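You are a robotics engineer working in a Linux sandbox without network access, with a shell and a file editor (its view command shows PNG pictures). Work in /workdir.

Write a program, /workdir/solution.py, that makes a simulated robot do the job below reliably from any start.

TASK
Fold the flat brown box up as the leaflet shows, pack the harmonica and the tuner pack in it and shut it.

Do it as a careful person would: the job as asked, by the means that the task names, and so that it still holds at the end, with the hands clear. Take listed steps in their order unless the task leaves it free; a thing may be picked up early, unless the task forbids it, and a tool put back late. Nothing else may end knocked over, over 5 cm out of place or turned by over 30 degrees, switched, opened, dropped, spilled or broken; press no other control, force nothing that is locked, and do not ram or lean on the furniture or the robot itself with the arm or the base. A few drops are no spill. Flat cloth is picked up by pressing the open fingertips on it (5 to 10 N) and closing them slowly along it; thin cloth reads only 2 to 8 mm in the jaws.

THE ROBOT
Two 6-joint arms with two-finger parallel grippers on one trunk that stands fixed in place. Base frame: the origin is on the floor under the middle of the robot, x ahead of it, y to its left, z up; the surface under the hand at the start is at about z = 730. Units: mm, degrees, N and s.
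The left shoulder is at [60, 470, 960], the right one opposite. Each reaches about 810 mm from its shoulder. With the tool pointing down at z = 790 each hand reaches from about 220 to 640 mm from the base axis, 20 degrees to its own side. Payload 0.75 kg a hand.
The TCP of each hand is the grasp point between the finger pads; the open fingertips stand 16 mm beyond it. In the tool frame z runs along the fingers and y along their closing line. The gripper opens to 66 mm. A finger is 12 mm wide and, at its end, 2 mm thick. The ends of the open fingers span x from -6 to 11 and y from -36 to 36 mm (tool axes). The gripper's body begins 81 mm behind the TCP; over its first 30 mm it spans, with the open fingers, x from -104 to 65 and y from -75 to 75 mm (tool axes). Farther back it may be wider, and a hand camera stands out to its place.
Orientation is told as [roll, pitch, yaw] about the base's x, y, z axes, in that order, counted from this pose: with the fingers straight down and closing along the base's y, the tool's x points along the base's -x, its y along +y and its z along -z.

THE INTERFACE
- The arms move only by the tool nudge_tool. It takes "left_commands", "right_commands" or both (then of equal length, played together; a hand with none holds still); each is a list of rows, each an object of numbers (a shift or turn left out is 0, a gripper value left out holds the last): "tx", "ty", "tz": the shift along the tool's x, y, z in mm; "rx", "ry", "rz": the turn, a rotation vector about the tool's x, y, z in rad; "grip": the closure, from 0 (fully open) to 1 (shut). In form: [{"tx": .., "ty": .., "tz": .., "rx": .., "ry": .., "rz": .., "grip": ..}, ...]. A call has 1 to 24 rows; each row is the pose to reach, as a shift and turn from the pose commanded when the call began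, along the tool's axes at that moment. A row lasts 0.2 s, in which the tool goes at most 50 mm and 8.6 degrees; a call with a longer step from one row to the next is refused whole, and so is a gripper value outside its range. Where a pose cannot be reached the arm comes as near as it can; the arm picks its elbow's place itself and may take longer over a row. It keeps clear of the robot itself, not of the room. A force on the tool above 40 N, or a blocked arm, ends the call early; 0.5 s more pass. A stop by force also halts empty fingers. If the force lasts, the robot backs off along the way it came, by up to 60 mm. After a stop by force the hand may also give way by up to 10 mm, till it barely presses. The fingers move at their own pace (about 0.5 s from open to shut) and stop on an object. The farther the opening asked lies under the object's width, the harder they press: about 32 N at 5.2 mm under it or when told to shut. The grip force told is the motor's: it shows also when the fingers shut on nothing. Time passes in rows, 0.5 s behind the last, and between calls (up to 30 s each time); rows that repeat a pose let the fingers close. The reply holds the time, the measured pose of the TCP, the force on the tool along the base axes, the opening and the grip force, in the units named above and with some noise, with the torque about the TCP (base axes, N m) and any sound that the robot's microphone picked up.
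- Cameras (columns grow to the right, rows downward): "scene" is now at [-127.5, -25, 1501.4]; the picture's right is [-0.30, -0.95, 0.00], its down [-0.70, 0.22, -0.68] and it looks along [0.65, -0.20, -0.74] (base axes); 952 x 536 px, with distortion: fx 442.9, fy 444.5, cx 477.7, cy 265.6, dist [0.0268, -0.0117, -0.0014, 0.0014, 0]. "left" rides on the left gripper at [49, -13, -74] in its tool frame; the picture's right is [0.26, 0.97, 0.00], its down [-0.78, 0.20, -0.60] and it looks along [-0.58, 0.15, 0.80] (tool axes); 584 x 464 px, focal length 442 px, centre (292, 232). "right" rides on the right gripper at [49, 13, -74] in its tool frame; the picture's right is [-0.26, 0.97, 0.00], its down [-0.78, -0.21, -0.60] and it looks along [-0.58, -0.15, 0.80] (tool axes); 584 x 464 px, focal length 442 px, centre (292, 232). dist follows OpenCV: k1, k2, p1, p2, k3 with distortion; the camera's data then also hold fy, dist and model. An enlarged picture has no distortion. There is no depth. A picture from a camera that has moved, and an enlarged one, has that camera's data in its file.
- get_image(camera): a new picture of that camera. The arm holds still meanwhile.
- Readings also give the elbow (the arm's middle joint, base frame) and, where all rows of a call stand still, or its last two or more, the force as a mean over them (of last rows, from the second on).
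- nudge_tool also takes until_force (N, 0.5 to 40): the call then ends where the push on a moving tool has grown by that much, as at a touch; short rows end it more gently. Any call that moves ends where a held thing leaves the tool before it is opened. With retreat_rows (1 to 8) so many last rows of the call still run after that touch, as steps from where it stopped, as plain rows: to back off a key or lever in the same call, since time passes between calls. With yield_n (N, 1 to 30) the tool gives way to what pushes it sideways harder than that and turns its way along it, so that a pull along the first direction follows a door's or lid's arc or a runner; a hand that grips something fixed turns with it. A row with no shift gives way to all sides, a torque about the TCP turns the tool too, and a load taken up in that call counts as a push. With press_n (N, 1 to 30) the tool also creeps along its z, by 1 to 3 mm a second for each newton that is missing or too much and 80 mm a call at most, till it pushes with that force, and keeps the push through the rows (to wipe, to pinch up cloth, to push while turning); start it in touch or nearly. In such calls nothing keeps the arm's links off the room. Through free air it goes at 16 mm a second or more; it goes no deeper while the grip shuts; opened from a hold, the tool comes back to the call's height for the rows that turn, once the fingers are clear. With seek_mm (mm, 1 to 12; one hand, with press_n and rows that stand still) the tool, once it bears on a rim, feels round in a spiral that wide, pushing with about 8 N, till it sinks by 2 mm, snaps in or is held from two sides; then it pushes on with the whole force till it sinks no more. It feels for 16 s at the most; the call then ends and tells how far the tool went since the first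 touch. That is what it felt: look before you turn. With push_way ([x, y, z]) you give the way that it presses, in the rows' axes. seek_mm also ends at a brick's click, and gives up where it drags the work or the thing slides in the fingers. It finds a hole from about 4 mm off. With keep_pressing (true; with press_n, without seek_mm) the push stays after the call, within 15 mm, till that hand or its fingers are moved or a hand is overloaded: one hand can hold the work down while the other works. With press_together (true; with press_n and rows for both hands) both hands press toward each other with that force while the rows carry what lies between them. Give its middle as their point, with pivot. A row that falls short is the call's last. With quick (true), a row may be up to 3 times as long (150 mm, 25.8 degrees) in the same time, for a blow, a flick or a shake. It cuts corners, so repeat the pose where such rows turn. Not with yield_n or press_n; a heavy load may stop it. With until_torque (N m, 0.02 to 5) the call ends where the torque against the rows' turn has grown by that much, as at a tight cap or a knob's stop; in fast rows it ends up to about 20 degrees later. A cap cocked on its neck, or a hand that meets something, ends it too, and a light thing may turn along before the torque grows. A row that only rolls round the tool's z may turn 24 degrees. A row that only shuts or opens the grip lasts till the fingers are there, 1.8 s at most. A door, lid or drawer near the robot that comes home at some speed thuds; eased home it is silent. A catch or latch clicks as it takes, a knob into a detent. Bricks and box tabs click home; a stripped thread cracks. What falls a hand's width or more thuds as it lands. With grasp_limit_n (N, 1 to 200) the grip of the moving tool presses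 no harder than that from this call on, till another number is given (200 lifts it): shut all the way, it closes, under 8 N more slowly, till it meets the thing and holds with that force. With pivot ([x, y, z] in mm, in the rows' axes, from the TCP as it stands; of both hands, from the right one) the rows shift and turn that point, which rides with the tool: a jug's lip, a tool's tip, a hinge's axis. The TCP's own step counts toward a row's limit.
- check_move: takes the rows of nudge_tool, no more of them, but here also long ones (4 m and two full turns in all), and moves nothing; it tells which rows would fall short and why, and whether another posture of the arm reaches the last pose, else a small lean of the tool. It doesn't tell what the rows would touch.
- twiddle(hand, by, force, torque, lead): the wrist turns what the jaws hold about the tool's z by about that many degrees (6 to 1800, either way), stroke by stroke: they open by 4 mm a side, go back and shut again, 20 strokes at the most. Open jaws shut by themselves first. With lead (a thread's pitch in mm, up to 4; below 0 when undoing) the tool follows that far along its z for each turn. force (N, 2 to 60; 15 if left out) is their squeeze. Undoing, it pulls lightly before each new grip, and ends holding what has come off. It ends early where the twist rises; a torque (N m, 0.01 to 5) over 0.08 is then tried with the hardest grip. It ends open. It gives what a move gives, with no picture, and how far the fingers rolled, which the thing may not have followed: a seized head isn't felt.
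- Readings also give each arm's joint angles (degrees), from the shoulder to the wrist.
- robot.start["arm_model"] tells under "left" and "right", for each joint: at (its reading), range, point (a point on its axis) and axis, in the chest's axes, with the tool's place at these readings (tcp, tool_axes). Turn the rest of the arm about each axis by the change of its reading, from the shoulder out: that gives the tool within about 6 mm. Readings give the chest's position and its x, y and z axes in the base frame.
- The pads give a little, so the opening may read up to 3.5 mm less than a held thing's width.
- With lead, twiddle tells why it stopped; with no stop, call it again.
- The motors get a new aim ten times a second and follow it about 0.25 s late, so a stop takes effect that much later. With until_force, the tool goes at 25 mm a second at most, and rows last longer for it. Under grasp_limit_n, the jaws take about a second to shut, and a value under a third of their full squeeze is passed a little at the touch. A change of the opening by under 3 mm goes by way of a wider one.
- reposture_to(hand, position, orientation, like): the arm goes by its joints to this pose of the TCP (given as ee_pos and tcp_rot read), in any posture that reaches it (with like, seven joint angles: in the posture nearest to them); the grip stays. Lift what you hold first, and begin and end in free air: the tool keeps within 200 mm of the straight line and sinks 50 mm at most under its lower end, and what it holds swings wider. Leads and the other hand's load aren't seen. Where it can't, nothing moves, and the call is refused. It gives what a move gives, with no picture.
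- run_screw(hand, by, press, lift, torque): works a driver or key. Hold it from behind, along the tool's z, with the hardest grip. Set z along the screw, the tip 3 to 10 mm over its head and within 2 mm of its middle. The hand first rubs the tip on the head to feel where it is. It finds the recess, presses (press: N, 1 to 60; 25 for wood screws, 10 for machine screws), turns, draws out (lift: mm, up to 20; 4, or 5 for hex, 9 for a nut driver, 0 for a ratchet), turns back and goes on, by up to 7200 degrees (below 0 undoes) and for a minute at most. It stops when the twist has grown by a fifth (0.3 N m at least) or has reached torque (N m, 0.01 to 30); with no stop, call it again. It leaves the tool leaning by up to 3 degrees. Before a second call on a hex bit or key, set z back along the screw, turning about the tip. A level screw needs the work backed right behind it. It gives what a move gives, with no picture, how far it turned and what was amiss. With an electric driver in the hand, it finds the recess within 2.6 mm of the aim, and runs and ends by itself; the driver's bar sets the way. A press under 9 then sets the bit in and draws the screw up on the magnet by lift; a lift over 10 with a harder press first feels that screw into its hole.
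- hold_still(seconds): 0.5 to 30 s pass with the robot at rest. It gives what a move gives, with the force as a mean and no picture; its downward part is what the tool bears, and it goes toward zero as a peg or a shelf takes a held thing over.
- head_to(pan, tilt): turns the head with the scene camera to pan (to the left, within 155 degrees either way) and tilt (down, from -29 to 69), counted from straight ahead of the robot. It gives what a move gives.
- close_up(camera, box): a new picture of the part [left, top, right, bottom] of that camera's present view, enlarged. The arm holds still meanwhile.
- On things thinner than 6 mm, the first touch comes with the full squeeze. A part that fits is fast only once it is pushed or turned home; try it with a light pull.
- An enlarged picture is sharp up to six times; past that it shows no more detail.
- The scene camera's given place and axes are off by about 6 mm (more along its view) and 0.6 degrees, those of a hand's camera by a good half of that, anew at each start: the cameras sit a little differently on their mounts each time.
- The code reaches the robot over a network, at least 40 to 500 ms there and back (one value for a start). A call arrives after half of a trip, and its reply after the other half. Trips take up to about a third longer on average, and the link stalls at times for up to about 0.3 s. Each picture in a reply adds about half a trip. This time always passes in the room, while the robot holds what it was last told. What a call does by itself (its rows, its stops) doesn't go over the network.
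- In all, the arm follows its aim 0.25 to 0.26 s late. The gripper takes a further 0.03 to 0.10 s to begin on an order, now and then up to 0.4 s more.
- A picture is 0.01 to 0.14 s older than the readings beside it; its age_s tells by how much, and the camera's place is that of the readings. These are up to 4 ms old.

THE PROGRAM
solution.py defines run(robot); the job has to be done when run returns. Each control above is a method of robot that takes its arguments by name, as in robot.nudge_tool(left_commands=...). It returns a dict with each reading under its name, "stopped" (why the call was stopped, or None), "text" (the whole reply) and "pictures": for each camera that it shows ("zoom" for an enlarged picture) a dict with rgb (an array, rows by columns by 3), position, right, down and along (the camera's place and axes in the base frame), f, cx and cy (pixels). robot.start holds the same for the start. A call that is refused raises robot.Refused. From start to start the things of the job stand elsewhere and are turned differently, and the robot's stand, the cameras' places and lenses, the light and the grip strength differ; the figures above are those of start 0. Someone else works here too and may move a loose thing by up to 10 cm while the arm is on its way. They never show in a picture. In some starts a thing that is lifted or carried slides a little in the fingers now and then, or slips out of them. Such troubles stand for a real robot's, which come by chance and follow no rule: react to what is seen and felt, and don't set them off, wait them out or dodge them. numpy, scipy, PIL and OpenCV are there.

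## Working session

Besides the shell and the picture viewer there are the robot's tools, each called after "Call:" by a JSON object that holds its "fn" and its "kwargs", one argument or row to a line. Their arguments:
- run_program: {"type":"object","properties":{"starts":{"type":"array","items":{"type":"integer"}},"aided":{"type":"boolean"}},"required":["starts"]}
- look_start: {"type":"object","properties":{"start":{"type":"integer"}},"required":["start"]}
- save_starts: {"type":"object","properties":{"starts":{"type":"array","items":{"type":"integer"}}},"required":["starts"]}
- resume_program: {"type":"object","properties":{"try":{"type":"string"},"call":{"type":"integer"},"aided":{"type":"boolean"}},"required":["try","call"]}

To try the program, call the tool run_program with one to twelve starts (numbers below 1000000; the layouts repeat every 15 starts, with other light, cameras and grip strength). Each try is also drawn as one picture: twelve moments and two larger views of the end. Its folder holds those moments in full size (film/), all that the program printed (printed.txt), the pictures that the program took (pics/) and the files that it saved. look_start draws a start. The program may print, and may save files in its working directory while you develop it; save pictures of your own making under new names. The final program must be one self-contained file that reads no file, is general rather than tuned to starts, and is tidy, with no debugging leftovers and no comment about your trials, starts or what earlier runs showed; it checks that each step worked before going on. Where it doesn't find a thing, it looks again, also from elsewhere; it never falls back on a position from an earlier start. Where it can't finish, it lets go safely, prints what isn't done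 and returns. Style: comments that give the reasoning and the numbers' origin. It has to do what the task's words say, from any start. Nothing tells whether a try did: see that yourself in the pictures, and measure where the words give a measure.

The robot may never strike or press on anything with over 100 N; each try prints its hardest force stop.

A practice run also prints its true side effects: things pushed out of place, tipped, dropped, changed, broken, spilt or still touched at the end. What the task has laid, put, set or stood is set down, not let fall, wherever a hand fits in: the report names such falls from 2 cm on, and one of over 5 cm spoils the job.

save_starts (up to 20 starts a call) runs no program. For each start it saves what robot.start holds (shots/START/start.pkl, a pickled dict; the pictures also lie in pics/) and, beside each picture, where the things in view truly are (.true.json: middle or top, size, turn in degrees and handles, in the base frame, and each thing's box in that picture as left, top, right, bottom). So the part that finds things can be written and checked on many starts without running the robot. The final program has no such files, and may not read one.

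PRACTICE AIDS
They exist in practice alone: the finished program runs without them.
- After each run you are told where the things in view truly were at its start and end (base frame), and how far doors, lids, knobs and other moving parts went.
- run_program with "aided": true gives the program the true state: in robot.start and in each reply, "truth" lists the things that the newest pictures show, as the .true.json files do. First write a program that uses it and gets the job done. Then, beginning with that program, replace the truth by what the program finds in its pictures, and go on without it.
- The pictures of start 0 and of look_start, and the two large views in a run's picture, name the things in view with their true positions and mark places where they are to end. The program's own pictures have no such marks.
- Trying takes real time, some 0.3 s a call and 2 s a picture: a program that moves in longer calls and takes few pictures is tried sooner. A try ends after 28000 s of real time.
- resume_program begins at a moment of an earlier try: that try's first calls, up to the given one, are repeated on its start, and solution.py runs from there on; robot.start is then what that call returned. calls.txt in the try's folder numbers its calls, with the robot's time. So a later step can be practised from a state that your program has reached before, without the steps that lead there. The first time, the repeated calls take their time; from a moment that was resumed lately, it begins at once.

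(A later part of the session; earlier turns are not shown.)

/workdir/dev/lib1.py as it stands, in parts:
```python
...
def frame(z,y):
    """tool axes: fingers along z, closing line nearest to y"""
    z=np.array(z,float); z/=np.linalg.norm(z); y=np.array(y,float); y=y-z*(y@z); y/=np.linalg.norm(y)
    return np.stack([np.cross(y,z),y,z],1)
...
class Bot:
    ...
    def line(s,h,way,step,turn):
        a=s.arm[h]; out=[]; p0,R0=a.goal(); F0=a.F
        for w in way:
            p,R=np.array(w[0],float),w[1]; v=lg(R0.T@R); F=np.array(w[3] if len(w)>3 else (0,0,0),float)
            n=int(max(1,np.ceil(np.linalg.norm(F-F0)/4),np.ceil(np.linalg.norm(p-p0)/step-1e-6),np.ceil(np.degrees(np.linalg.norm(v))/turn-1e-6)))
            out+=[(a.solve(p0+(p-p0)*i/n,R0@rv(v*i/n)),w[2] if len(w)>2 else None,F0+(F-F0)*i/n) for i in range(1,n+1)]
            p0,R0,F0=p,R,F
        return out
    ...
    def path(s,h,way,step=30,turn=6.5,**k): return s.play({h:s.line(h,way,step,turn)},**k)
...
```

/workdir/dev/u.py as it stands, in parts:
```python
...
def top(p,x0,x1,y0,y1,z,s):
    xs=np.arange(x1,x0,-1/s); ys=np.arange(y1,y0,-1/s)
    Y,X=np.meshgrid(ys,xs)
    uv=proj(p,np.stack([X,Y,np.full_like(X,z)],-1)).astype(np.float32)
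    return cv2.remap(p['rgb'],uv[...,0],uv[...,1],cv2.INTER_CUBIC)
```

```bash
mkdir -p /workdir/src; cd /workdir/src
cat > a_kin.py <<'EOF'
import cv2
import numpy as np
from scipy.ndimage import map_coordinates
from scipy.optimize import least_squares
from scipy.spatial.transform import Rotation

# --------------------------------------------------------------------------- arms

HANDS = {"left": 1, "right": -1}            # the sign of each shoulder's y
X, Y, Z = np.eye(3)
DOWN = np.diag([-1.0, 1.0, -1.0])           # tool axes at roll = pitch = yaw = 0
FLANGE = np.array([[0, 0, 1.0], [0, 1, 0], [-1, 0, 0]])
# Link lengths as in robot.start["arm_model"].
UPPER_ARM, FOREARM, HAND = np.array([60.0, 0, 300]), 300.0, 199.8
TIP = np.array([3.6, 0, 16.5])              # middle between the fingertips, tool frame
OPEN = 66.0


class Trouble(Exception):
    """A step that did not work and cannot be mended."""


def turn(axis, degrees):
    return Rotation.from_rotvec(np.radians(degrees) * np.asarray(axis, float)).as_matrix()


def rotvec(R):
    return Rotation.from_matrix(R).as_rotvec()


def spin(i, radians):
    """Rotation about coordinate axis i; much quicker than the general form."""
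    c, s, j, k = np.cos(radians), np.sin(radians), (i + 1) % 3, (i + 2) % 3
    R = np.eye(3)
    R[j, j], R[k, k], R[k, j], R[j, k] = c, c, s, -s
    return R


def shoulder(hand):
    return np.array([60.1, 470.0 * HANDS[hand] - 0.1, 960.0])


def forward(hand, q):
    """TCP position and axes at joint angles q, with a point on and the axis of each joint."""
    s, q = -HANDS[hand], np.radians(q)
    p, R, points, axes = shoulder(hand), np.eye(3), [], []
    chain = ((2, s, q[0], 0 * X), (1, 1, q[1], UPPER_ARM), (1, 1, q[2] - np.pi / 2, FOREARM * X),
             (0, s, q[3], 0 * X), (1, 1, q[4], 0 * X), (0, s, q[5], HAND * X))
    for i, sign, angle, link in chain:
        points.append(p)
        axes.append(R[:, i] * sign)
        R = R @ spin(i, angle * sign)
        p = p + R @ link
    return p, R @ FLANGE, np.array(points), np.array(axes)


def inverse(hand, p, R):
    """Joint angles for a TCP pose (elbow up, wrist bent down), or None out of reach."""
    s, w = -HANDS[hand], p - HAND * R[:, 2] - shoulder(hand)
    waist, d, upper = np.arctan2(w[1], w[0]), np.linalg.norm(w), np.linalg.norm(UPPER_ARM)
    if d >= upper + FOREARM:
        return None
    up = np.arctan2(np.hypot(w[0], w[1]), w[2]) - np.arccos((upper**2 + d**2 - FOREARM**2) / (2 * upper * d))
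    bend = np.pi - np.arccos((upper**2 + FOREARM**2 - d**2) / (2 * upper * FOREARM))
    lift = up - np.arctan2(UPPER_ARM[0], UPPER_ARM[2])
    M = (spin(2, waist) @ spin(1, up + bend - np.pi / 2)).T @ R @ FLANGE.T
    return np.degrees([s * waist, lift, up + bend - lift, s * np.arctan2(M[1, 0], -M[2, 0]),
                       np.arccos(np.clip(M[0, 0], -1, 1)), s * np.arctan2(M[0, 1], M[0, 2])])


def aim(fingers, closing):
    """Tool axes with the fingers along one direction and the closing line nearest another."""
    z = np.asarray(fingers, float) / np.linalg.norm(fingers)
    y = np.asarray(closing, float) - z * (z @ closing)
    y /= np.linalg.norm(y)
    return np.stack([np.cross(y, z), y, z], 1)


def leaning(hand, tilt, closing=None):
    """Fingers down, tilted along y away from the hand's shoulder. By default they close
    along x, with the bulky camera bracket on the upper side."""
    s, t = HANDS[hand], np.radians(tilt)
    return aim([0, -s * np.sin(t), -np.cos(t)], s * X if closing is None else closing)


def read_pose(reply, hand):
    R = Rotation.from_euler("xyz", reply[hand + "_tcp_rot"], degrees=True).as_matrix() @ DOWN
    return np.array(reply[hand + "_ee_pos"], float), R

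EOF
cat > b_motion.py <<'EOF'
# Each joint acts as a spring behind a band of dry friction. Both were measured from the
# readings: how far a joint trails its order when moving, and how it yields to a push.
TRAIL = np.array([0.08, 0.85, 0.25, 0.18, 0.15, 0.18])      # degrees
STIFFNESS = np.array([1.2, 4.8, 3.7, 1.2, 1.8, 0.3])        # N m per degree
FAST, SLOW = 40.0, 10.0                                     # mm per row of 0.2 s


class Way:
    """A waypoint: fingertip place and tool axes in the base frame, the opening (None keeps
    it), the force the tool is to exert there, the pace to it and rows to rest there."""

    def __init__(self, p, R, gap=None, force=(0, 0, 0), pace=FAST, rest=0):
        self.p, self.R, self.force = np.array(p, float), R, np.array(force, float)
        self.gap, self.pace, self.rest = gap, pace, rest


class Arm:
    """Turns true fingertip poses into orders for one soft, miscalibrated arm."""

    def __init__(self, hand, reply):
        self.hand = hand
        self.offset = np.zeros(6)       # true joint angles minus read ones
        self.sag = np.zeros(6)          # what the order has to lead the reading by, at rest
        self.heading = np.zeros(6)      # which side of its friction band each joint is on
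        self.gap = OPEN
        self.adopt(reply)

    def adopt(self, reply):
        """Take the measured pose as the ordered one, as the robot does after a stop."""
        self.order = read_pose(reply, self.hand)
        self.q = inverse(self.hand, *self.order)
        self.force = np.zeros(3)

    def tip(self, q=None):
        p, R = forward(self.hand, (self.q if q is None else q) + self.offset)[:2]
        return p + R @ TIP, R

    def plan(self, ways):
        """One (joints, opening, force) for each row along the waypoints."""
        rows, (p, R), force, gap = [], self.tip(), self.force, self.gap
        for w in ways:
            spun, to_gap = rotvec(R.T @ w.R), gap if w.gap is None else w.gap
            n = int(np.ceil(max(1, np.linalg.norm(w.p - p) / w.pace, np.degrees(np.linalg.norm(spun)) / 7.5,
                                np.linalg.norm(w.force - force) / 6) - 1e-6))
            for f in list(np.arange(1, n + 1) / n) + [1.0] * w.rest:
                axes = R @ Rotation.from_rotvec(spun * f).as_matrix()
                q = inverse(self.hand, p + (w.p - p) * f - axes @ TIP, axes)
                if q is None:
                    raise Trouble("a place is out of the %s hand's reach" % self.hand)
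                rows.append((q - self.offset, gap + (to_gap - gap) * f, force + (w.force - force) * f))
            p, R, force, gap = w.p, w.R, w.force, to_gap
        return rows

    def advance(self, q, gap, force):
        """The order that brings the joints to q while the fingertip exerts the force."""
        self.heading = np.clip(self.heading + (q - self.q) / 0.1, -1, 1)
        self.q, self.gap, self.force = q, gap, force
        p, R, points, axes = forward(self.hand, q)
        torque = np.cross(axes, p + R @ TIP - points) @ force / 1000
        return forward(self.hand, q + self.sag + TRAIL * self.heading + torque / STIFFNESS)[:2] + (gap,)


class Rig:
    """The robot with both arms."""

    def __init__(self, robot):
        self.robot, self.reading = robot, robot.start
        self.arms = {hand: Arm(hand, robot.start) for hand in HANDS}

    def call(self, name, **arguments):
        reply = getattr(self.robot, name)(**arguments)
        if "left_ee_pos" in reply:
            self.reading = reply
        return reply

    def joints(self, hand):
        return inverse(hand, *read_pose(self.reading, hand))

    def tip(self, hand):
        """Where the fingertips truly are."""
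        return self.arms[hand].tip(self.joints(hand))

    def gap(self, hand):
        return self.reading[hand + "_finger_gap"]

    def move(self, settle=False, **ways):
        """Play the waypoints given for each hand together. With settle the hands end in
        free air, and what they fall short by there is added to later orders."""
        plans = {hand: self.arms[hand].plan(w) for hand, w in ways.items()}
        last = {hand: self.arms[hand].order + (self.arms[hand].gap,) for hand in plans}
        rows = []
        for i in range(max(map(len, plans.values()))):
            new = {hand: self.arms[hand].advance(*plan[min(i, len(plan) - 1)]) for hand, plan in plans.items()}
            spun = {hand: rotvec(last[hand][1].T @ new[hand][1]) for hand in plans}
            # A row may go 50 mm and 8.6 degrees.
            n = 1 + int(max(max(np.linalg.norm(new[hand][0] - last[hand][0]) / 49,
                                np.degrees(np.linalg.norm(spun[hand])) / 8.4) for hand in plans))
            for f in np.arange(1, n + 1) / n:
                rows.append({hand: (last[hand][0] + (new[hand][0] - last[hand][0]) * f,
                                    last[hand][1] @ Rotation.from_rotvec(spun[hand] * f).as_matrix(),
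                                    new[hand][2]) for hand in plans})
            last = new
        for first in range(0, len(rows), 24):
            self.send(rows[first:first + 24])
        if settle:
            for hand in plans:
                arm = self.arms[hand]
                arm.sag = arm.sag + 0.8 * (arm.q - self.joints(hand))

    def send(self, rows):
        commands = {}
        for hand in rows[0]:
            p0, R0 = self.arms[hand].order
            commands[hand + "_commands"] = [
                dict(zip(("tx", "ty", "tz", "rx", "ry", "rz", "grip"),
                         map(float, np.r_[R0.T @ (p - p0), rotvec(R0.T @ R), np.clip(1 - gap / OPEN, 0, 1)])))
                for p, R, gap in (row[hand] for row in rows)]
            self.arms[hand].order = rows[-1][hand][:2]
        reply = self.call("nudge_tool", **commands)
        if reply["stopped"]:
            for hand in rows[0]:
                self.arms[hand].adopt(reply)
            raise Trouble(reply["stopped"])

EOF
cat > c_box.py <<'EOF'
# ---------------------------------------------------------------------------- the box
# The box frame has its origin under the middle of the floor, y towards the front wall and
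# z up. All sizes were measured in pictures of the flat blank.

BOARD_TOP, BOARD_THICK, CARD = 738.0, 8.0, 3.0


def mirrored(half):
    return half + [(-x, y) for x, y in half[::-1]]


def make_panels():
    """name: (parent, outward direction, distance of the crease from the middle, flat outline)"""
    panels = {
        "floor": (None, None, 0, mirrored([(86.5, -81.5), (86.5, 81.5)])),
        "front": ("floor", Y, 81.5, mirrored([(86.5, 81.5), (87.8, 85), (87.8, 134.5)])),
        "top": ("front", Y, 134.5, mirrored([(83.8, 134.5), (83.8, 141.2)])),
        "inner": ("top", Y, 141.2, mirrored([(83.8, 141.2), (81, 192), (65.5, 192), (63.8, 195),
                                             (32, 195), (30.3, 192)])),
        "back": ("floor", -Y, 81.5, mirrored([(86.4, -134.7), (86.4, -81.5)])),
        "lid": ("back", -Y, 134.7, mirrored([(82.3, -287.7), (82.3, -134.7)])),
        "flap": ("lid", -Y, 287.7, mirrored([(66, -332.3), (77, -287.7)])),
    }
    ear = [(89.6, 78.3), (137.6, 78.3), (137.6, 118), (127.5, 137.8), (89.6, 137.8)]
    wing = [(82.3, -281), (127, -263.8), (127, -190.3), (118, -173), (109, -160), (100, -150),
            (90.7, -143), (82.3, -141)]
    for s in (1, -1):
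        for name, parent, outward, crease, outline in (
                ("side", "floor", s * X, 86.5, [(86.5, -78.3), (139.3, -78.3), (139.3, 78.3), (86.5, 78.3)]),
                ("front ear", ("side", s), Y, 78.3, ear),
                ("back ear", ("side", s), -Y, 78.3, [(x, -y) for x, y in ear[::-1]]),
                ("wing", "lid", s * X, 82.3, wing)):
            panels[name, s] = (parent, outward, crease, [(s * x, y) for x, y in outline[::s]])
    return panels


PANELS = make_panels()


def inside(outline, points):
    """Which of the points lie within the outline."""
    a = np.array(outline, float)
    b = np.roll(a, -1, 0)
    x, y = points[:, :1], points[:, 1:2]
    crosses = (a[:, 1] > y) != (b[:, 1] > y)
    at = a[:, 0] + (y - a[:, 1]) * (b[:, 0] - a[:, 0]) / np.where(crosses, b[:, 1] - a[:, 1], 1)
    return (crosses & (x < at)).sum(1) % 2 == 1


def finger(which, gap):
    """Points on the last 48 mm of a finger (which: the sign of its tool y), from TIP.
    It tapers on all four sides, as measured in pictures."""
    depth, across = (a.ravel() for a in np.meshgrid(np.arange(0, 48.1, 0.5), np.linspace(0, 1, 5)))
    x = (-5.1 - 0.376 * depth) * (1 - across) + (5.1 + 0.298 * depth) * across
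    return np.concatenate([np.stack([x, which * (gap / 2 + y), -depth], 1)
                           for y in (0.107 * depth, 1.8 + 0.46 * depth)])


class Box:
    """Where the box lies and how far each crease is folded."""

    def __init__(self, x, y, yaw):
        self.put(x, y, yaw)
        self.angles = dict.fromkeys(PANELS, 0.0)

    def put(self, x, y, yaw):
        self.p, self.yaw, self.R = np.array([x, y, BOARD_TOP]), yaw, turn(Z, yaw)

    def fold(self, name, angles=()):
        """Rotation and shift that take a panel from the flat blank into the box frame."""
        parent, outward, crease, _ = PANELS[name]
        if parent is None:
            return np.eye(3), np.zeros(3)
        R0, p0 = self.fold(parent, angles)
        R = turn(np.cross(outward, Z), dict(angles).get(name, self.angles[name]))
        hinge = outward * crease + Z * CARD / 2
        return R0 @ R, p0 + R0 @ (hinge - R @ hinge)

    def way(self, p, R, gap=None, force=(0, 0, 0), **how):
        """A waypoint given in the box frame."""
        return Way(self.p + self.R @ np.asarray(p, float), self.R @ R, gap, self.R @ np.asarray(force, float), **how)


def touching(name, placed, spot, R, gap, which):
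    """TIP's place at which a finger, its tip over a spot of the flat blank, just touches the
    outer face of that panel, placed as given. A finger that slants meets the panel's edge
    before its tip meets the face, which this takes into account. which = 0 is both fingers."""
    Rp, pp = placed
    local = Rp.T @ R
    tip = np.array([*spot, 0.0]) - local @ (Y * which * gap / 2)
    points = tip + np.concatenate([finger(w, gap) for w in ([which] if which else [1, -1])]) @ local.T
    over = inside(PANELS[name][3], points)
    return pp + Rp @ (tip - Z * (points[over, 2].max() if over.any() else 0))


def lowest(R, gap):
    """How far the fingers reach below TIP."""
    return -min((finger(w, gap) @ R.T)[:, 2].min() for w in (1, -1))

EOF
cat > ../dev/devkit.py <<'EOF'
import pickle
np.set_printoptions(precision=1,suppress=True,linewidth=170)
NAMES={'left side':('side',1),'right side':('side',-1),'left front ear':('front ear',1),'right front ear':('front ear',-1),'left back ear':('back ear',1),'right back ear':('back ear',-1),'left lid wing':('wing',1),'right lid wing':('wing',-1),'front wall':'front','wall top':'top','inner wall':'inner','back wall':'back','lid':'lid','lid flap':'flap','':'floor'}
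def short(k): return k if isinstance(k,str) else k[0].replace('front ','f').replace('back ','b')+'+-'[k[1]<0]
class Dev: n=0; tr={}; sc=None; dry=False
_call=Rig.call
def call(self,name,**k):
    r=_call(self,name,**k); Dev.n+=1
    for t in r.get('truth',[]):
        n=t['name'].replace('flat brown box','').strip(); Dev.tr[NAMES.get(n,n)]=(Dev.n,t)
    if r.get('stopped'): print('STOP',Dev.n,r['stopped'])
    for l in r.get('text','').split('\n'):
        if 'sound' in l.lower() or 'click' in l or 'short' in l: print('   #',Dev.n,l[:200])
    return r
Rig.call=call
def proj(p,P):
    d=np.asarray(P,float)-p['position']; z=d@p['along']
    return np.stack([p['cx']+p['f']*(d@p['right'])/z,p['cy']+p.get('fy',p['f'])*(d@p['down'])/z],-1)
def zoom(job,at=(0,0,20),half=200):
    rig=job.rig; P=job.box.p+at
    if Dev.sc is None: Dev.sc={k:v for k,v in rig.call('get_image',camera='scene')['pictures']['scene'].items() if k!='rgb'}
    u,v=proj(Dev.sc,P); w=half*Dev.sc['f']/np.linalg.norm(P-Dev.sc['position'])
    return rig.call('close_up',camera='scene',box=[int(max(0,u-w)),int(max(0,v-w*.7)),int(min(952,u+w)),int(min(536,v+w*.7))])
def state(job,tag):
    rig,box=job.rig,job.box; o=[]
    for h in HANDS:
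        p,R=rig.tip(h); g=rig.arms[h].tip()[0]
        o.append('%s%s e%s F%s g%.0f'%(h[0].upper(),np.round(box.R.T@(p-box.p)).astype(int),np.round(p-g).astype(int),np.round(rig.reading[h+'_ft_force']).astype(int),rig.gap(h)))
    print('%d %.0fs %s:'%(Dev.n,rig.reading['t'],tag),' '.join(o).replace('  ',' ').replace('[ ','['))
def see(job,tag,at=(0,0,20),half=200):
    if Dev.dry: return
    zoom(job,at,half); state(job,tag); o=[]
    for n,(k,t) in Dev.tr.items():
        old='' if k==Dev.n else '?'
        if 'now' in t and abs(t['now'])>1.5: o.append('%s %.0f%s'%(short(n),t['now'],old))
        elif n=='floor': o.insert(0,'BOX %s yaw %.0f tilt %s%s'%(np.round(np.array(t['centre'])-job.box.p).astype(int),t['yaw']%360-180-job.box.yaw,t['tilt'],old))
    print('      ',', '.join(o))
def true_locate(job):
    if Dev.dry: return
    zoom(job); k,t=Dev.tr['floor']; c=np.array(t['centre'][:2]); yaw=t['yaw']%360-180
    # panel middles refine the yaw, which is told in whole degrees
    num=den=0
    for n,(kk,u) in Dev.tr.items():
        if kk==Dev.n and n in('lid','flap','inner','front','back'):
            d=np.array(u['centre'][:2])-c
            if abs(d[1])>60: num+=-d[0]*d[1]; den+=d[1]**2
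    if den>2e4: yaw=np.clip(np.degrees(num/den),yaw-.5,yaw+.5)
    job.box.put(c[0],c[1],yaw)
def save(job,tag):
    if Dev.dry: return
    d=dict(arms={h:a.__dict__ for h,a in job.rig.arms.items()},box=job.box.__dict__,job={k:v for k,v in job.__dict__.items() if k not in('rig','box','eyes')},n=Dev.n,sc=Dev.sc,tr=Dev.tr)
    if hasattr(job,'eyes'): d['eyes']={k:v for k,v in job.eyes.__dict__.items() if k!='rig'}
    pickle.dump(d,open('state_%s.pkl'%tag,'wb')); print('== saved',tag,'call',Dev.n,'t',job.rig.reading['t'])
def load(job,path):
    d=pickle.load(open(path,'rb')); job.box=Box(0,0,0); job.box.__dict__.update(d['box']); job.__dict__.update(d['job'])
    for h,a in d['arms'].items(): job.rig.arms[h].__dict__.update(a)
    if 'eyes' in d: job.eyes.__dict__.update(d['eyes'])
    Dev.n,Dev.sc,Dev.tr=d['n'],d['sc'],d['tr']
EOF
python3 - <<'EOF'
import pickle
s=pickle.load(open('/workdir/shots/0/start.pkl','rb'))
for j in s['arm_model']['left']['joints'] if isinstance(s['arm_model']['left'],dict) and 'joints' in s['arm_model']['left'] else [s['arm_model']['left']]: print(j)
print(s.keys())
EOF
```

```text
{'at': [61.47, 23.68, 0.0, 54.25, 0.03, 103.01, 61.12], 'range': [[-175.0, 175.0], [-104.0, 70.0], [0.0, 0.0], [2.0, 178.0], [-175.0, 175.0], [-105.0, 126.0], [-175.0, 175.0]], 'point': [[60.0, 470.0, -48.1], [60.0, 470.0, 0.0], [60.0, 470.0, 0.0], [143.6, 316.2, 250.8], [237.0, 144.4, 292.7], [283.7, 58.5, 313.6], [282.9, 60.0, 208.8]], 'axis': [[0.0, 0.0, -1.0], [0.8785, 0.4777, 0.0], [0.0, 0.0, 0.0], [0.8785, 0.4777, 0.0], [-0.4671, 0.8591, -0.2091], [0.8786, 0.4776, -0.0005], [0.0083, -0.0142, 0.9999]], 'slides': [False, False, False, False, False, False, False], 'tcp': [282.2, 61.3, 113.8], 'tool_axes': [[-1.0, 0.0053, 0.0075], [0.0054, 0.9999, 0.0142], [-0.0075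, 0.0142, -0.9999]]}
dict_keys(['stopped', 'text', 't', 'left_ee_pos', 'left_tcp_rot', 'left_ft_force', 'left_ft_torque', 'left_finger_gap', 'left_grasp_force', 'left_joint angles', 'left_elbow', 'right_ee_pos', 'right_tcp_rot', 'right_ft_force', 'right_ft_torque', 'right_finger_gap', 'right_grasp_force', 'right_joint angles', 'right_elbow', 'chest position', 'chest axes', 'head pan, tilt', 'pictures', 'arm_model'])
```

```bash
cd /workdir; python3 - <<'EOF'
import json,glob,numpy as np
for s in range(15):
    T={}
    for f in glob.glob(f'shots/{s}/pics/*.true.json'):
        d=json.load(open(f)); d=d if isinstance(d,list) else d.get('things',d)
        for t in d: T[t['name']]=t
    b=T['flat brown box']; c=np.array(b['centre'])
    o=[s,c[:2],b['yaw']]
    for n in('black work board','harmonica','tuner pack'):
        if n in T: o+=[n[:5],(np.array(T[n]['centre'])-c)[:2],T[n]['yaw']]
    print(*o)
print(T['black work board'])
EOF
```

```text
0 [451. -34.] -180.0 black [  1. -78.] -90.0 harmo [ 66. 255.] 159.0 tuner [  98. -396.] 180.0
1 [475.  -1.] 179.0 black [ -1. -78.] -91.0 harmo [ -7. 291.] -136.0 tuner [ -81. -477.] 5.0
2 [373.  66.] 180.0 black [  0. -78.] -90.0 harmo [-40. 253.] 131.0 tuner [  38. -401.] -72.0
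3 [456.  15.] -179.0 black [  1. -78.] -89.0 harmo [-50. 286.] 162.0 tuner [  61. -391.] -168.0
4 [430.  57.] 179.0 black [ -2. -78.] -91.0 harmo [-98. 298.] 129.0 tuner [ -91. -391.] 82.0
5 [336. -36.] -179.0 black [  2. -77.] -89.0 harmo [-61. 292.] 76.0 tuner [  26. -444.] 94.0
6 [475. -57.] 180.0 black [ -1. -77.] -90.0 harmo [-54. 285.] -125.0 tuner [ -79. -401.] -154.0
7 [365. 115.] 180.0 black [ -1. -77.] -90.0 harmo [ 82. 268.] -59.0 tuner [  74. -382.] 132.0
8 [339.  -3.] -179.0 black [  1. -78.] -89.0 harmo [-90. 335.] 93.0 tuner [ -67. -414.] -155.0
9 [445. 104.] -180.0 black [  1. -78.] -90.0 harmo [ -9. 337.] -140.0 tuner [ -73. -403.] 132.0
10 [421.  91.] -180.0 black [  0. -78.] -90.0 harmo [ 34. 276.] 4.0 tuner [   9. -451.] 117.0
11 [357. -40.] 178.0 black [ -3. -78.] -92.0 harmo [-64. 290.] -42.0 tuner [  38. -457.] -176.0
12 [395.   1.] 180.0 black [  0. -78.] -90.0 harmo [-48. 318.] 97.0 tuner [ -80. -487.] 62.0
13 [499.  19.] 180.0 black [ -1. -78.] -90.0 harmo [-16. 336.] 177.0 tuner [  37. -382.] -121.0
14 [445. 100.] -177.0 black [  4. -78.] -87.0 harmo [-20. 277.] 32.0 tuner [ -39. -413.] 85.0
{'name': 'black work board', 'centre': [449.0, 22.0, 734.0], 'size': [860.0, 330.0, 8.0], 'yaw': -87.0, 'tilt': 0, 'foot_top_z': [730.0, 738.0], 'box': [65, 0, 584, 293]}
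```

```bash
cd /workdir; cat > dev/dry.py <<'EOF'
"""offline dry run: reach and collisions.  usage: dry.py layouts [verbose]"""
import sys,pickle,glob,json,os
from scipy.spatial import cKDTree
src=''.join(open(f).read() for f in sorted(glob.glob('/workdir/src/[a-y]_*.py')))+open('/workdir/dev/devkit.py').read()+open('/workdir/dev/main.py').read()
exec(src)
Dev.dry=True
def cuboid(x,y,z,st=5):
    g=np.meshgrid(*[np.linspace(a,b,int(abs(b-a)/st)+2) for a,b in(x,y,z)],indexing='ij')
    m=np.zeros(g[0].shape,bool); m[[0,-1]]=m[:,[0,-1]]=m[:,:,[0,-1]]=True
    return np.stack([a[m] for a in g],1)
def parts(h,gap):
    s=HANDS[h]; f=np.concatenate([finger(w,gap).reshape(2,5,-1,3)[:,:,::3].reshape(-1,3) for w in(1,-1)])
    root=np.concatenate([cuboid((-24,26),(w*(gap/2+6),w*(gap/2+27)),(-72,-33)) for w in(1,-1)])-TIP
    return dict(finger=f,root=root,rail=cuboid((-20,20),(-76,76),(-100,-72))-TIP,cam=cuboid((40,65),(-s*26,0),(-94,-71))-TIP,
                d405=np.concatenate([cuboid((-110,-62),(-22,22),(-137,-93)),cuboid((-62,-20),(-15,15),(-130,-105))])-TIP,body=cuboid((-30,30),(-35,35),(-215,-100),8)-TIP)
def seg(P,a,b):
    t=np.clip((P-a)@(b-a)/((b-a)@(b-a)+1e-9),0,1); return np.linalg.norm(P-a-t[:,None]*(b-a),axis=1)
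def prism(P,poly,z0=0,z1=3):
    a=np.array(poly,float); lo,hi=a.min(0)-25,a.max(0)+25
    P=P[(P[:,0]>lo[0])&(P[:,0]<hi[0])&(P[:,1]>lo[1])&(P[:,1]<hi[1])&(P[:,2]>z0-25)&(P[:,2]<z1+25)]
    if not len(P): return 25
    d=np.min([seg(P[:,:2],u,v) for u,v in zip(a,np.roll(a,-1,0))],0); ins=inside(poly,P); dz=np.maximum(z0-P[:,2],P[:,2]-z1)
    out=np.where(ins,dz,np.hypot(d,np.maximum(dz,0))).min()
    deep=ins&(dz<0.5)
    if deep.any() and z1-z0<4:
        near=ins&(np.abs(P[:,2]-1.5)<12)
        return min(out,-min(d[deep].max(),max(P[near,2].max()-z0,0),max(z1-P[near,2].min(),0)))
    return out
class Fake:
    def __init__(s,k): s.start=pickle.load(open('/workdir/shots/%d/start.pkl'%k,'rb'))
    def __getattr__(s,n):
        def f(**k):
            Dev.t+=k.get('seconds',.5); return {'text':''}
        return f
REP={}
def note(k,v,lim):
    if v<lim: k=(Dev.tag,)+k; REP[k]=min(REP.get(k,1e9),v)
def check(job,poses,ang,G,moving):
    box=job.box; clouds={}
    for h,(p,R,gap) in poses.items():
        q=inverse(h,p-R@TIP,R)
        if q is None: note((h,'UNREACHABLE'),-1,0); continue
        note((h,'reach'),605.9-np.linalg.norm(p-R@TIP-HAND*R[:,2]-shoulder(h)),12)
        note((h,'q1'),70-q[1],3); note((h,'q3'),175-abs(q[3]),8); note((h,'q4hi'),126-q[4],5); note((h,'q4lo'),q[4],15); note((h,'q5'),175-abs(q[5]),8); note((h,'q2'),178-q[2],8)
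        if h in Dev.q: note((h,'jump'),-np.abs(q-Dev.q[h]).max(),-25)
        Dev.q[h]=q
        c={n:p+P@R.T for n,P in parts(h,gap).items()}
        pts=forward(h,q)[2]; t=np.linspace(0,1,25)[:,None]
        c['arm']=np.concatenate([pts[2]+(pts[4]-pts[2])*t+d*26 for d in(X,-X,Y,-Y,Z,-Z)]); clouds[h]=c
        if h not in moving and not ang: continue
        for n,P in c.items():
            note((h,n,'plate'),np.hypot(np.maximum(P[:,0]-170,0),np.maximum(P[:,2]-833,0)).min(),8)
            B=(P-Dev.board[0])@Dev.board[1]
            note((h,n,'board'),prism(B,mirrored([(165,-430),(165,430)]),-8,0),-1.5 if n=='finger' else 4)
            note((h,n,'table'),P[:,2].min()-730,0 if n=='finger' else 4)
            for nm,(pp,RR,sz) in Dev.items.items():
                note((h,n,nm),prism((P-pp)@RR,mirrored([(sz[0]/2,-sz[1]/2),(sz[0]/2,sz[1]/2)]),-sz[2]/2,sz[2]/2),4)
            note((h,n,'leaflet'),(Dev.leaf-P[P[:,2]<1000,0]).min(initial=99),10)
            L=((P-box.p)@box.R-G[1])@G[0]
            for k in PANELS:
                Rp,pp=box.fold(k,ang)
                note((h,n,short(k)),prism((L-pp)@Rp,PANELS[k][3]),-2 if n=='finger' else 3)
    if len(clouds)==2:
        for n,P in clouds['left'].items():
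            T=cKDTree(P)
            for m,Q in clouds['right'].items():
                note(('hands',n,m),T.query(Q,distance_upper_bound=30)[0].min(),15)
I=(np.eye(3),np.zeros(3))
def move(self,settle=False,**ways):
    job=Dev.job; seqs={}
    for h,ws in ways.items():
        a=self.arms[h]; rows=[]; prev=Dev.prev.get(h)
        for w in ws:
            try: r=a.plan([w])
            except Trouble: note((h,'UNREACHABLE'),-1,0); continue
            A=getattr(w,'angles',None); G=getattr(w,'tilt',None) or I
            for i,(q,g,F) in enumerate(r):
                f=(i+1)/len(r); ang={}
                if A is not None:
                    P=prev if prev is not None else {}
                    ang={k:P.get(k,job.box.angles[k])*(1-f)+v*f for k,v in A.items()}
                rows.append((a.tip(q)+(g,),ang,G,i==len(r)-1 or G is I))
            a.q,a.gap,a.force=r[-1]; prev=A
        Dev.prev[h]=prev; seqs[h]=rows
    seqs={h:r for h,r in seqs.items() if r}
    if not seqs: return
    n=max(map(len,seqs.values())); Dev.t+=n*.2+.7*(1+n//24)
    for i in range(n):
        poses={h:a.tip()+(a.gap,) for h,a in self.arms.items()}; ang={}; G=I; ok=True
        for h,r in seqs.items():
            poses[h],a,g,o=r[min(i,len(r)-1)]; ang.update(a); ok&=o
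            if g is not I: G=g
        if ok and Dev.on: check(job,poses,ang,G,seqs)
Rig.move=move
Rig.joints=lambda s,h:s.arms[h].q
Rig.gap=lambda s,h:s.arms[h].gap
if __name__=='__main__':
  only=sys.argv[2].split(',') if len(sys.argv)>2 else None
  def stage(t): Dev.tag=t; Dev.on=only is None or any(t.startswith(o) for o in only)
  Dev.stage=staticmethod(stage)
  for k in eval('[%s]'%sys.argv[1]):
    T={}
    for f in glob.glob(f'/workdir/shots/{k}/pics/*.true.json'):
        d=json.load(open(f)); d=d if isinstance(d,list) else d.get('things',d)
        for t in d: T[t['name']]=t
    rb=Fake(k); rb.start['truth']=list(T.values())
    b=T['black work board']; Dev.board=(np.r_[b['centre'][:2],738.],turn(Z,b['yaw']+90)); Dev.leaf=b['centre'][0]+235
    Dev.items={n[:5]:(np.array(T[n]['centre']),turn(Z,T[n]['yaw']),T[n]['size']) for n in('harmonica','tuner pack')}
    Dev.t=0; Dev.prev={}; Dev.q={}; stage('start'); REP.clear()
    run(rb)
    print('layout',k,'time %.0f'%Dev.t)
    tags={}
    for kk,v in REP.items(): tags.setdefault(kk[0],[]).append('%s %.0f'%('/'.join(x[0].upper() if x in HANDS else x for x in kk[1:]),v))
    for t,v in tags.items(): print('  ',t+':',', '.join(v))
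EOF
cat > src/e_job.py <<'EOF'
# ---------------------------------------------------------------------------- the job

CLEAR = 75.0        # fingertip height that passes over the 53 mm walls
SET = 0.57          # share of its deepest fold that a crease keeps after a short hold


class Job:
    def __init__(self, robot):
        self.rig = Rig(robot)

    # ---- small moves

    def above(self, hand, way, height=CLEAR):
        """Waypoints that rise, cross over and end above a waypoint."""
        p, R = self.rig.arms[hand].tip()
        z = BOARD_TOP + height
        rise = [Way([p[0], p[1], z], R)] if p[2] < z - 1 else []
        return rise + [Way([way.p[0], way.p[1], max(z, way.p[2])], way.R, way.gap)]

    def approach(self, height=CLEAR, **ways):
        """Bring hands over the top to waypoints in free air and take out their sag there."""
        self.rig.move(settle=True, **{hand: self.above(hand, w, height) + [w] for hand, w in ways.items()})

    def pressing(self, spot, R, force=15.0, z=CARD):
        """A hovering waypoint, and those from there to shut fingertips pressing on a spot."""
        p = np.array([*spot, z + lowest(R, 0)])
        return (self.box.way(p + 20 * Z, R, 0),
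                [self.box.way(p + 2 * Z, R, pace=SLOW), self.box.way(p, R, force=-force * Z)])

    def against(self, name, spot, R, gap, which, angles, push=0.0, along=0.0, off=0.0, tilt=None, **how):
        """A waypoint with a finger on a panel's outer face, the creases being at the given
        angles. It pushes into the face and along it to the crease, or stands off it."""
        Rp, pp = self.box.fold(name, angles)
        if tilt:
            Rp, pp = tilt[0] @ Rp, tilt[0] @ pp + tilt[1]
        p = touching(name, (Rp, pp), spot, R, gap, which) - off * Rp[:, 2]
        way = self.box.way(p, R, gap, Rp @ (push * Z - along * PANELS[name][1]), **how)
        way.angles, way.tilt = angles, tilt
        return way

    def wait(self, seconds):
        self.rig.call("hold_still", seconds=seconds)

    # ---- the sides

    def slide(self, distance):
        """Push the flat blank along its x by the edges of its two ends."""
        s, box, ways, starts = np.sign(distance), self.box, {}, {}
        for hand, x, y in (("left", 82.6, 163), ("right", 72.7, -305)):
            R = leaning(hand, 30)
            start = np.array([-s * (x + 11), y, lowest(R, 0)])
            end = start + X * (distance + s * 9)
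            starts[hand] = box.way(start + 15 * Z, R, 0)
            ways[hand] = [box.way(start, R, force=-6 * Z, pace=SLOW, rest=1),
                          box.way(end, R, force=s * 3 * X - 6 * Z, pace=7, rest=1),
                          box.way(end - 4 * s * X, R), box.way(end - 4 * s * X + 25 * Z, R)]
        self.approach(**starts)
        self.rig.move(**ways)
        box.put(*(box.p + box.R @ X * distance)[:2], box.yaw)

    def side_hook(self, s):
        """The left hand's axes for lifting a side: open and rolled, so that the outer finger
        slants under the edge. For the far side it leans further, which gives it the reach."""
        return turn(Y, s * 18) @ leaning("left", 45 if s > 0 else 35)

    def on_side(self, s, angle, tilt=0.0, **how):
        """The outer finger under a side at an angle; tilt raises the floor about the other crease."""
        G = turn(Y, -s * tilt)
        hinge = np.array([-s * 86.5, 0, CARD / 2])
        # The tip starts 2.5 mm under the edge, as far as the table lets it, and goes deeper.
        radius = max(40.0, 50.3 - 0.35 * (angle + tilt))
        angles = {("side", s): angle}
        if tilt:
            angles["side", -s] = tilt
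        return self.against(("side", s), (s * (86.5 + radius), 40), self.side_hook(s), OPEN, s, angles,
                            tilt=(G, hinge - G @ hinge) if tilt else None, **how)

    def beside(self, way, s, out=12.0, up=0.0):
        return Way(way.p + self.box.R @ (s * out * X + up * Z), way.R, way.gap, pace=SLOW, rest=1)

    def crease_lying_side(self, s):
        """Side s overhangs the board, the other lies on it, where no finger gets under it. Hold
        that one down and raise the floor by side s: its crease keeps a part of this angle."""
        hook = self.on_side(s, 0)
        hover, press = self.pressing((-s * 124, -45), turn(Y, -s * 8) @ leaning("right", 40), 12)
        self.approach(left=self.beside(hook, s, up=22), right=hover)
        self.rig.move(left=[self.beside(hook, s)], right=press)
        up = [self.on_side(s, min(4, t), t, push=min(1.2, t / 10), along=3, pace=20)
              for t in (0, 1, 2, 4, 7, 11, 16, 22, 29, 36, 43, 50)]
        self.rig.move(left=up)
        self.wait(2.5)
        see(self, "tilted")
        self.rig.move(left=up[-2::-1] + [self.beside(hook, s, 6)])
        self.box.angles["side", -s] = 24.0

    def hold_floor(self, hand="right", spot=(0, -50)):
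        hover, press = self.pressing(spot, leaning(hand, 38))
        self.approach(**{hand: hover})
        self.rig.move(**{hand: press})

    def fold_side(self, s):
        """Fold a side to 130 degrees; further on its ears would jam on the flat walls."""
        start = self.box.angles["side", s]
        hook = self.on_side(s, max(0.0, start - 7))
        if start:
            self.approach(left=self.beside(hook, s, 14, 22))
            self.rig.move(left=[self.beside(hook, s, 14)])
        angles = [a for a in (0, 3, 6, 10, 15, 20, 27, 35, 45, 55, 67, 80, 93, 106, 118, 130) if a > start - 8]
        self.rig.move(left=[self.on_side(s, a, push=min(4.5, 0.2 * max(0, a - start)), along=max(0, 3 - a / 15),
                                         pace=12) for a in angles])
        self.wait(3)
        see(self, "side held")
        self.box.angles["side", s] = 130 * SET
        self.rig.move(left=[self.on_side(s, a) for a in (110, 90, 74)] + [self.on_side(s, 74, off=7)])

    # ---- the ears

    def fold_ear(self, hand, name):
        """Sweep an ear round to 150 degrees with shut fingertips, so that it rests near 90."""
        s, end, R = name[1], HANDS[hand], leaning(hand, 25)

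        def on_ear(angle, **how):
            return self.against(name, (s * 120, end * (78.3 + 38)), R, 0, 0, {name: angle}, **how)

        start = on_ear(0, off=12)
        self.approach(**{hand: start})
        self.rig.move(**{hand: [on_ear(a, push=min(1.5, a / 20), pace=13) for a in range(0, 151, 15)]})
        self.wait(2.5)
        see(self, "ear held")
        self.box.angles[name] = 150 * SET
        self.rig.move(**{hand: [on_ear(a) for a in (125, 100, 85)] + [on_ear(85, off=6)]})
EOF
cat > dev/main.py <<'EOF'
def stage(t):
    if Dev.dry: Dev.stage(t)
def begin(robot):
    job=Job(robot); Dev.job=job
    T={t['name']:t for t in robot.start['truth']}; t=T['flat brown box']
    job.box=Box(t['centre'][0],t['centre'][1],t['yaw']%360-180)
    if not Dev.dry:
        job.rig.arms['left'].offset=np.array([0.42,0.76,-0.84,-1.97,1.68,-1.65]); job.rig.arms['right'].offset=np.array([0.68,0.03,-0.19,-1.1,-0.07,1.31])
    job.rig.call('head_to',pan=0,tilt=52)
    return job
def part1(job):
    box=job.box; x0=box.p[0]; s=-1 if x0>425 else 1
    stage('slide'); job.slide(s*np.clip(abs(x0-410),42,66)); true_locate(job)
    stage('tilt'); job.crease_lying_side(s)
    stage('side1'); job.hold_floor(); see(job,'pre'); true_locate(job); job.fold_side(s); see(job,'side 1'); save(job,'side1')
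    stage('side2'); true_locate(job); job.fold_side(-s); see(job,'side 2'); save(job,'sides')
    true_locate(job)
    for s in(1,-1): stage('fear%d'%s); job.fold_ear('left',('front ear',s)); see(job,'ear')
    save(job,'fears')
def run(robot):
    job=begin(robot); part1(job)
EOF
cat > dev/build.sh <<'EOF'
cd /workdir; cat src/[a-y]_*.py dev/devkit.py dev/main.py > solution.py
EOF
time python3 dev/dry.py 0,5,12,13
```

```text
layout 0 time 66
   slide: L/finger/inner -3, R/finger/flap -3
   tilt: L/q4lo 2, L/jump -357, L/q5 -4, L/finger/table -1
   side1: L/q4lo 4, L/q5 -5, L/finger/table -1, L/jump -357
   side2: L/q4lo 8, L/reach 3, L/q1 -9, L/jump -31
layout 5 time 67
   slide: L/rail/plate 0, L/finger/inner -3, R/finger/flap -3
   side2: L/rail/leaflet -4, L/body/leaflet 9, L/q4lo 1, L/jump -352, L/q5 -4, L/q3 3
   fear1: L/q4lo 7, L/jump -29, L/rail/leaflet -27
layout 12 time 69
   slide: L/finger/inner -3, R/finger/flap -3
   side2: L/q4lo 6, L/q5 -1
   fear1: L/q4lo 11, L/rail/leaflet -7
layout 13 time 67
   slide: L/finger/inner -3, R/finger/flap -3
   tilt: L/q4lo 7, R/reach 1, R/q1 -9, R/jump -26, L/q5 -4, R/UNREACHABLE -1, L/jump -358, L/finger/table -1
   side1: L/q4lo 10, L/q5 -5, R/reach 1, R/q1 -5, R/jump -31, L/finger/table -1, L/jump -359
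   side2: L/q4lo 11, L/reach 7, L/q1 -6, L/jump -30
real	0m16.385s
user	0m16.332s
sys	0m0.124s
```

```bash
cd /workdir; cat dev/u.py; ls runs/017_start0/pics | grep scene; python3 - <<'EOF'
import cv2
im=cv2.imread('runs/017_start0/pics/009_scene.png')
print(im.shape)
cv2.imwrite('pics/m.png',cv2.resize(im[20:420,250:750],None,fx=2.6,fy=2.6,interpolation=cv2.INTER_CUBIC))
EOF
```

```text
import json, numpy as np, cv2
def load(path):
    p=json.load(open(path[:-4]+'.json'))
    for k in ('position','right','down','along'): p[k]=np.array(p[k],float)
    p['rgb']=cv2.imread(path)[:,:,::-1].copy()
    return p
def proj(p,X):
    d=np.asarray(X,float)-p['position']; z=d@p['along']
    x=(d@p['right'])/z; y=(d@p['down'])/z
    if 'dist' in p:
        k1,k2,p1,p2,k3=p['dist']; r2=x*x+y*y; g=1+k1*r2+k2*r2*r2+k3*r2**3
        x,y=x*g+2*p1*x*y+p2*(r2+2*x*x), y*g+p1*(r2+2*y*y)+2*p2*x*y
    return np.stack([p['cx']+p['f']*x,p['cy']+p.get('fy',p['f'])*y],-1)
def top(p,x0,x1,y0,y1,z,s):
    xs=np.arange(x1,x0,-1/s); ys=np.arange(y1,y0,-1/s)
    Y,X=np.meshgrid(ys,xs)
    uv=proj(p,np.stack([X,Y,np.full_like(X,z)],-1)).astype(np.float32)
    return cv2.remap(p['rgb'],uv[...,0],uv[...,1],cv2.INTER_CUBIC)
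000_scene.json
000_scene.png
009_scene.json
009_scene.png
(536, 952, 3)
```

View /workdir/pics/m.png

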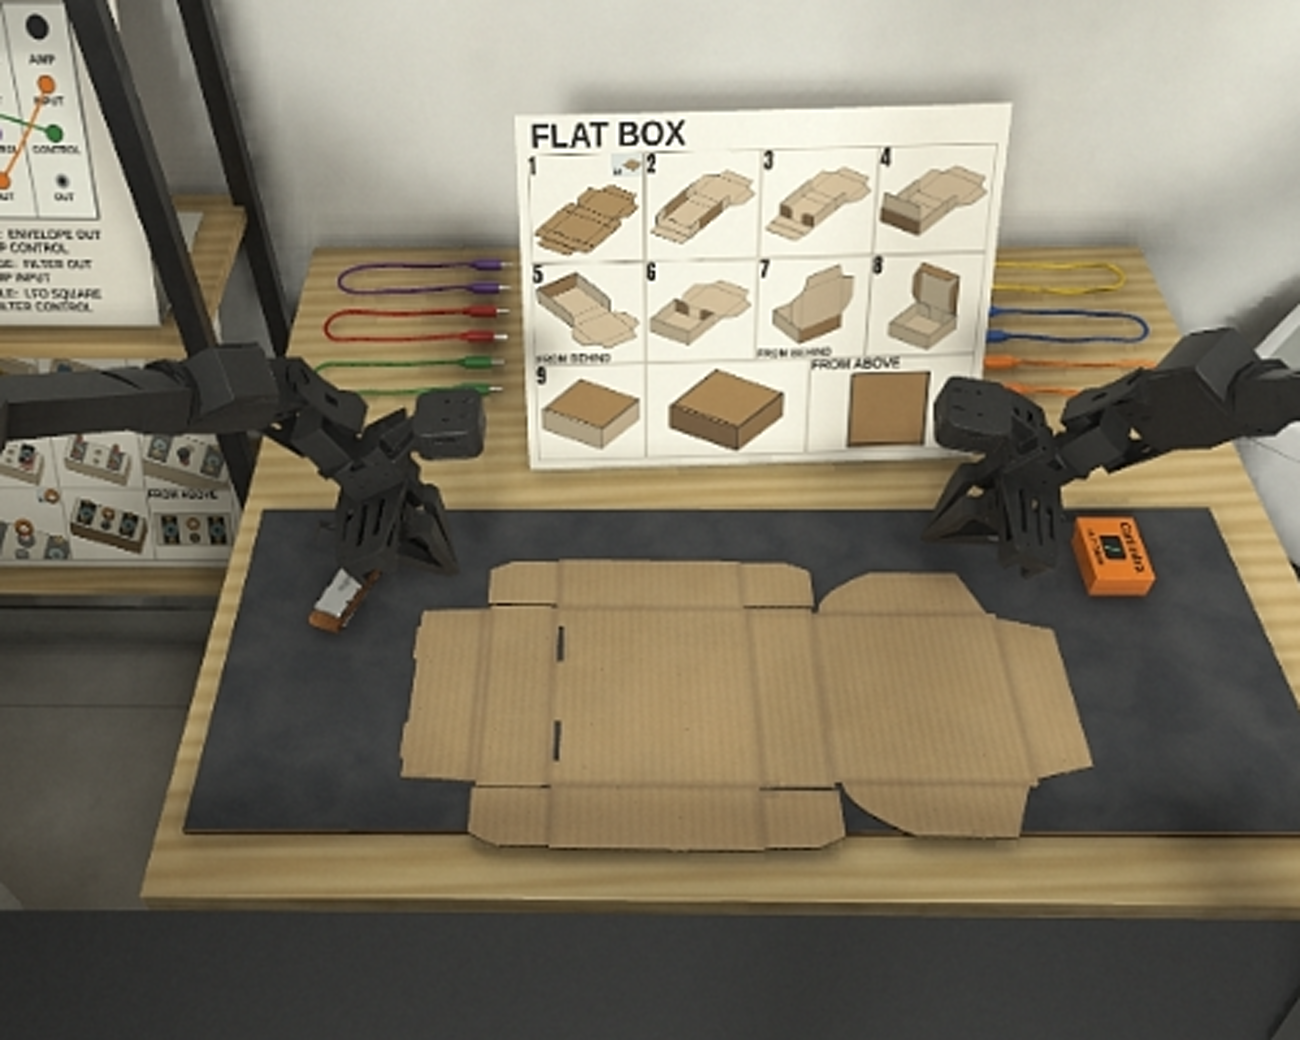

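```bash
cd /workdir; python3 - <<'EOF'
import sys; sys.path.insert(0,'dev')
from u import *
p=load('runs/017_start0/pics/009_scene.png')
def ray(u,v):
    u=250+u/2.6; v=20+v/2.6
    K=np.array([[p['f'],0,p['cx']],[0,p['fy'],p['cy']],[0,0,1]])
    x,y=cv2.undistortPoints(np.array([[[u,v]]],float),K,np.array(p['dist']))[0,0]
    return p['along']+x*p['right']+y*p['down']
def hit(u,v,z): d=ray(u,v); return p['position']+d*(z-p['position'][2])/d[2]
print('board far',hit(700,510,738),'near',hit(300,831,738),'table near',hit(300,897,730))
bl=hit(530,468,730); br=hit(985,459,730); print(bl,br,np.linalg.norm(bl-br))
for z in(900,930,960,990): a,b=hit(515,115,z),hit(1012,103,z); print(z,a,b,np.linalg.norm(a-b))
for z in (800,815,830,845): print('plate',z,hit(300,911,z),hit(1100,917,z))
import json,glob
ims=[]
for s in (2,5,7,11,12,10):
    q=load(f'shots/{s}/pics/000_scene.png'); d=json.load(open(f'shots/{s}/pics/000_scene.true.json')); d=d if isinstance(d,list) else d.get('things',d)
    c=[t for t in d if t['name']=='flat brown box'][0]['centre']
    im=top(q,c[0]-250,c[0]+350,c[1]-300,c[1]+300,730,.7)[:,:,::-1].copy()
    for x in(165,250): cv2.line(im,(0,int((350-x)*.7)),(30,int((350-x)*.7)),(0,0,255),1); cv2.line(im,(200,int((350-x)*.7)),(230,int((350-x)*.7)),(0,0,255),1)
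    cv2.putText(im,str(s),(5,20),0,.7,(0,255,255),2); ims.append(im[:420,:420])
cv2.imwrite('pics/m.png',np.vstack([np.hstack(ims[:3]),np.hstack(ims[3:])]))
EOF
```

```text
board far [608.80061395 -97.13159362 738.        ] near [281.43899798 215.86562662 738.        ] table near [232.99753427 209.79890804 730.        ]
[671.55844176  60.21536955 730.        ] [ 683.21894242 -372.64426464  730.        ] 433.01666271563323
900 [996.34596719  79.18801856 900.        ] [1016.1218526  -420.90304438  900.        ] 500.48192462765286
930 [939.60747885  75.19837579 930.        ] [ 958.3857578  -399.66529201  930.        ] 475.2348122368178
960 [882.86899051  71.20873302 960.        ] [ 900.649663   -378.42753965  960.        ] 449.9876998459827
990 [826.13050217  67.21909025 990.        ] [ 842.9135682  -357.18978728  990.        ] 424.74058745514776
plate 800 [190.21491413 189.06619232 800.        ] [ 187.59101422 -324.36355058  800.        ]
plate 815 [183.33536366 184.98602407 815.        ] [ 180.76811914 -317.35771604  815.        ]
plate 830 [176.45581319 180.90585581 830.        ] [ 173.94522405 -310.35188149  830.        ]
plate 845 [169.57626272 176.82568756 845.        ] [ 167.12232897 -303.34604694  845.        ]
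```

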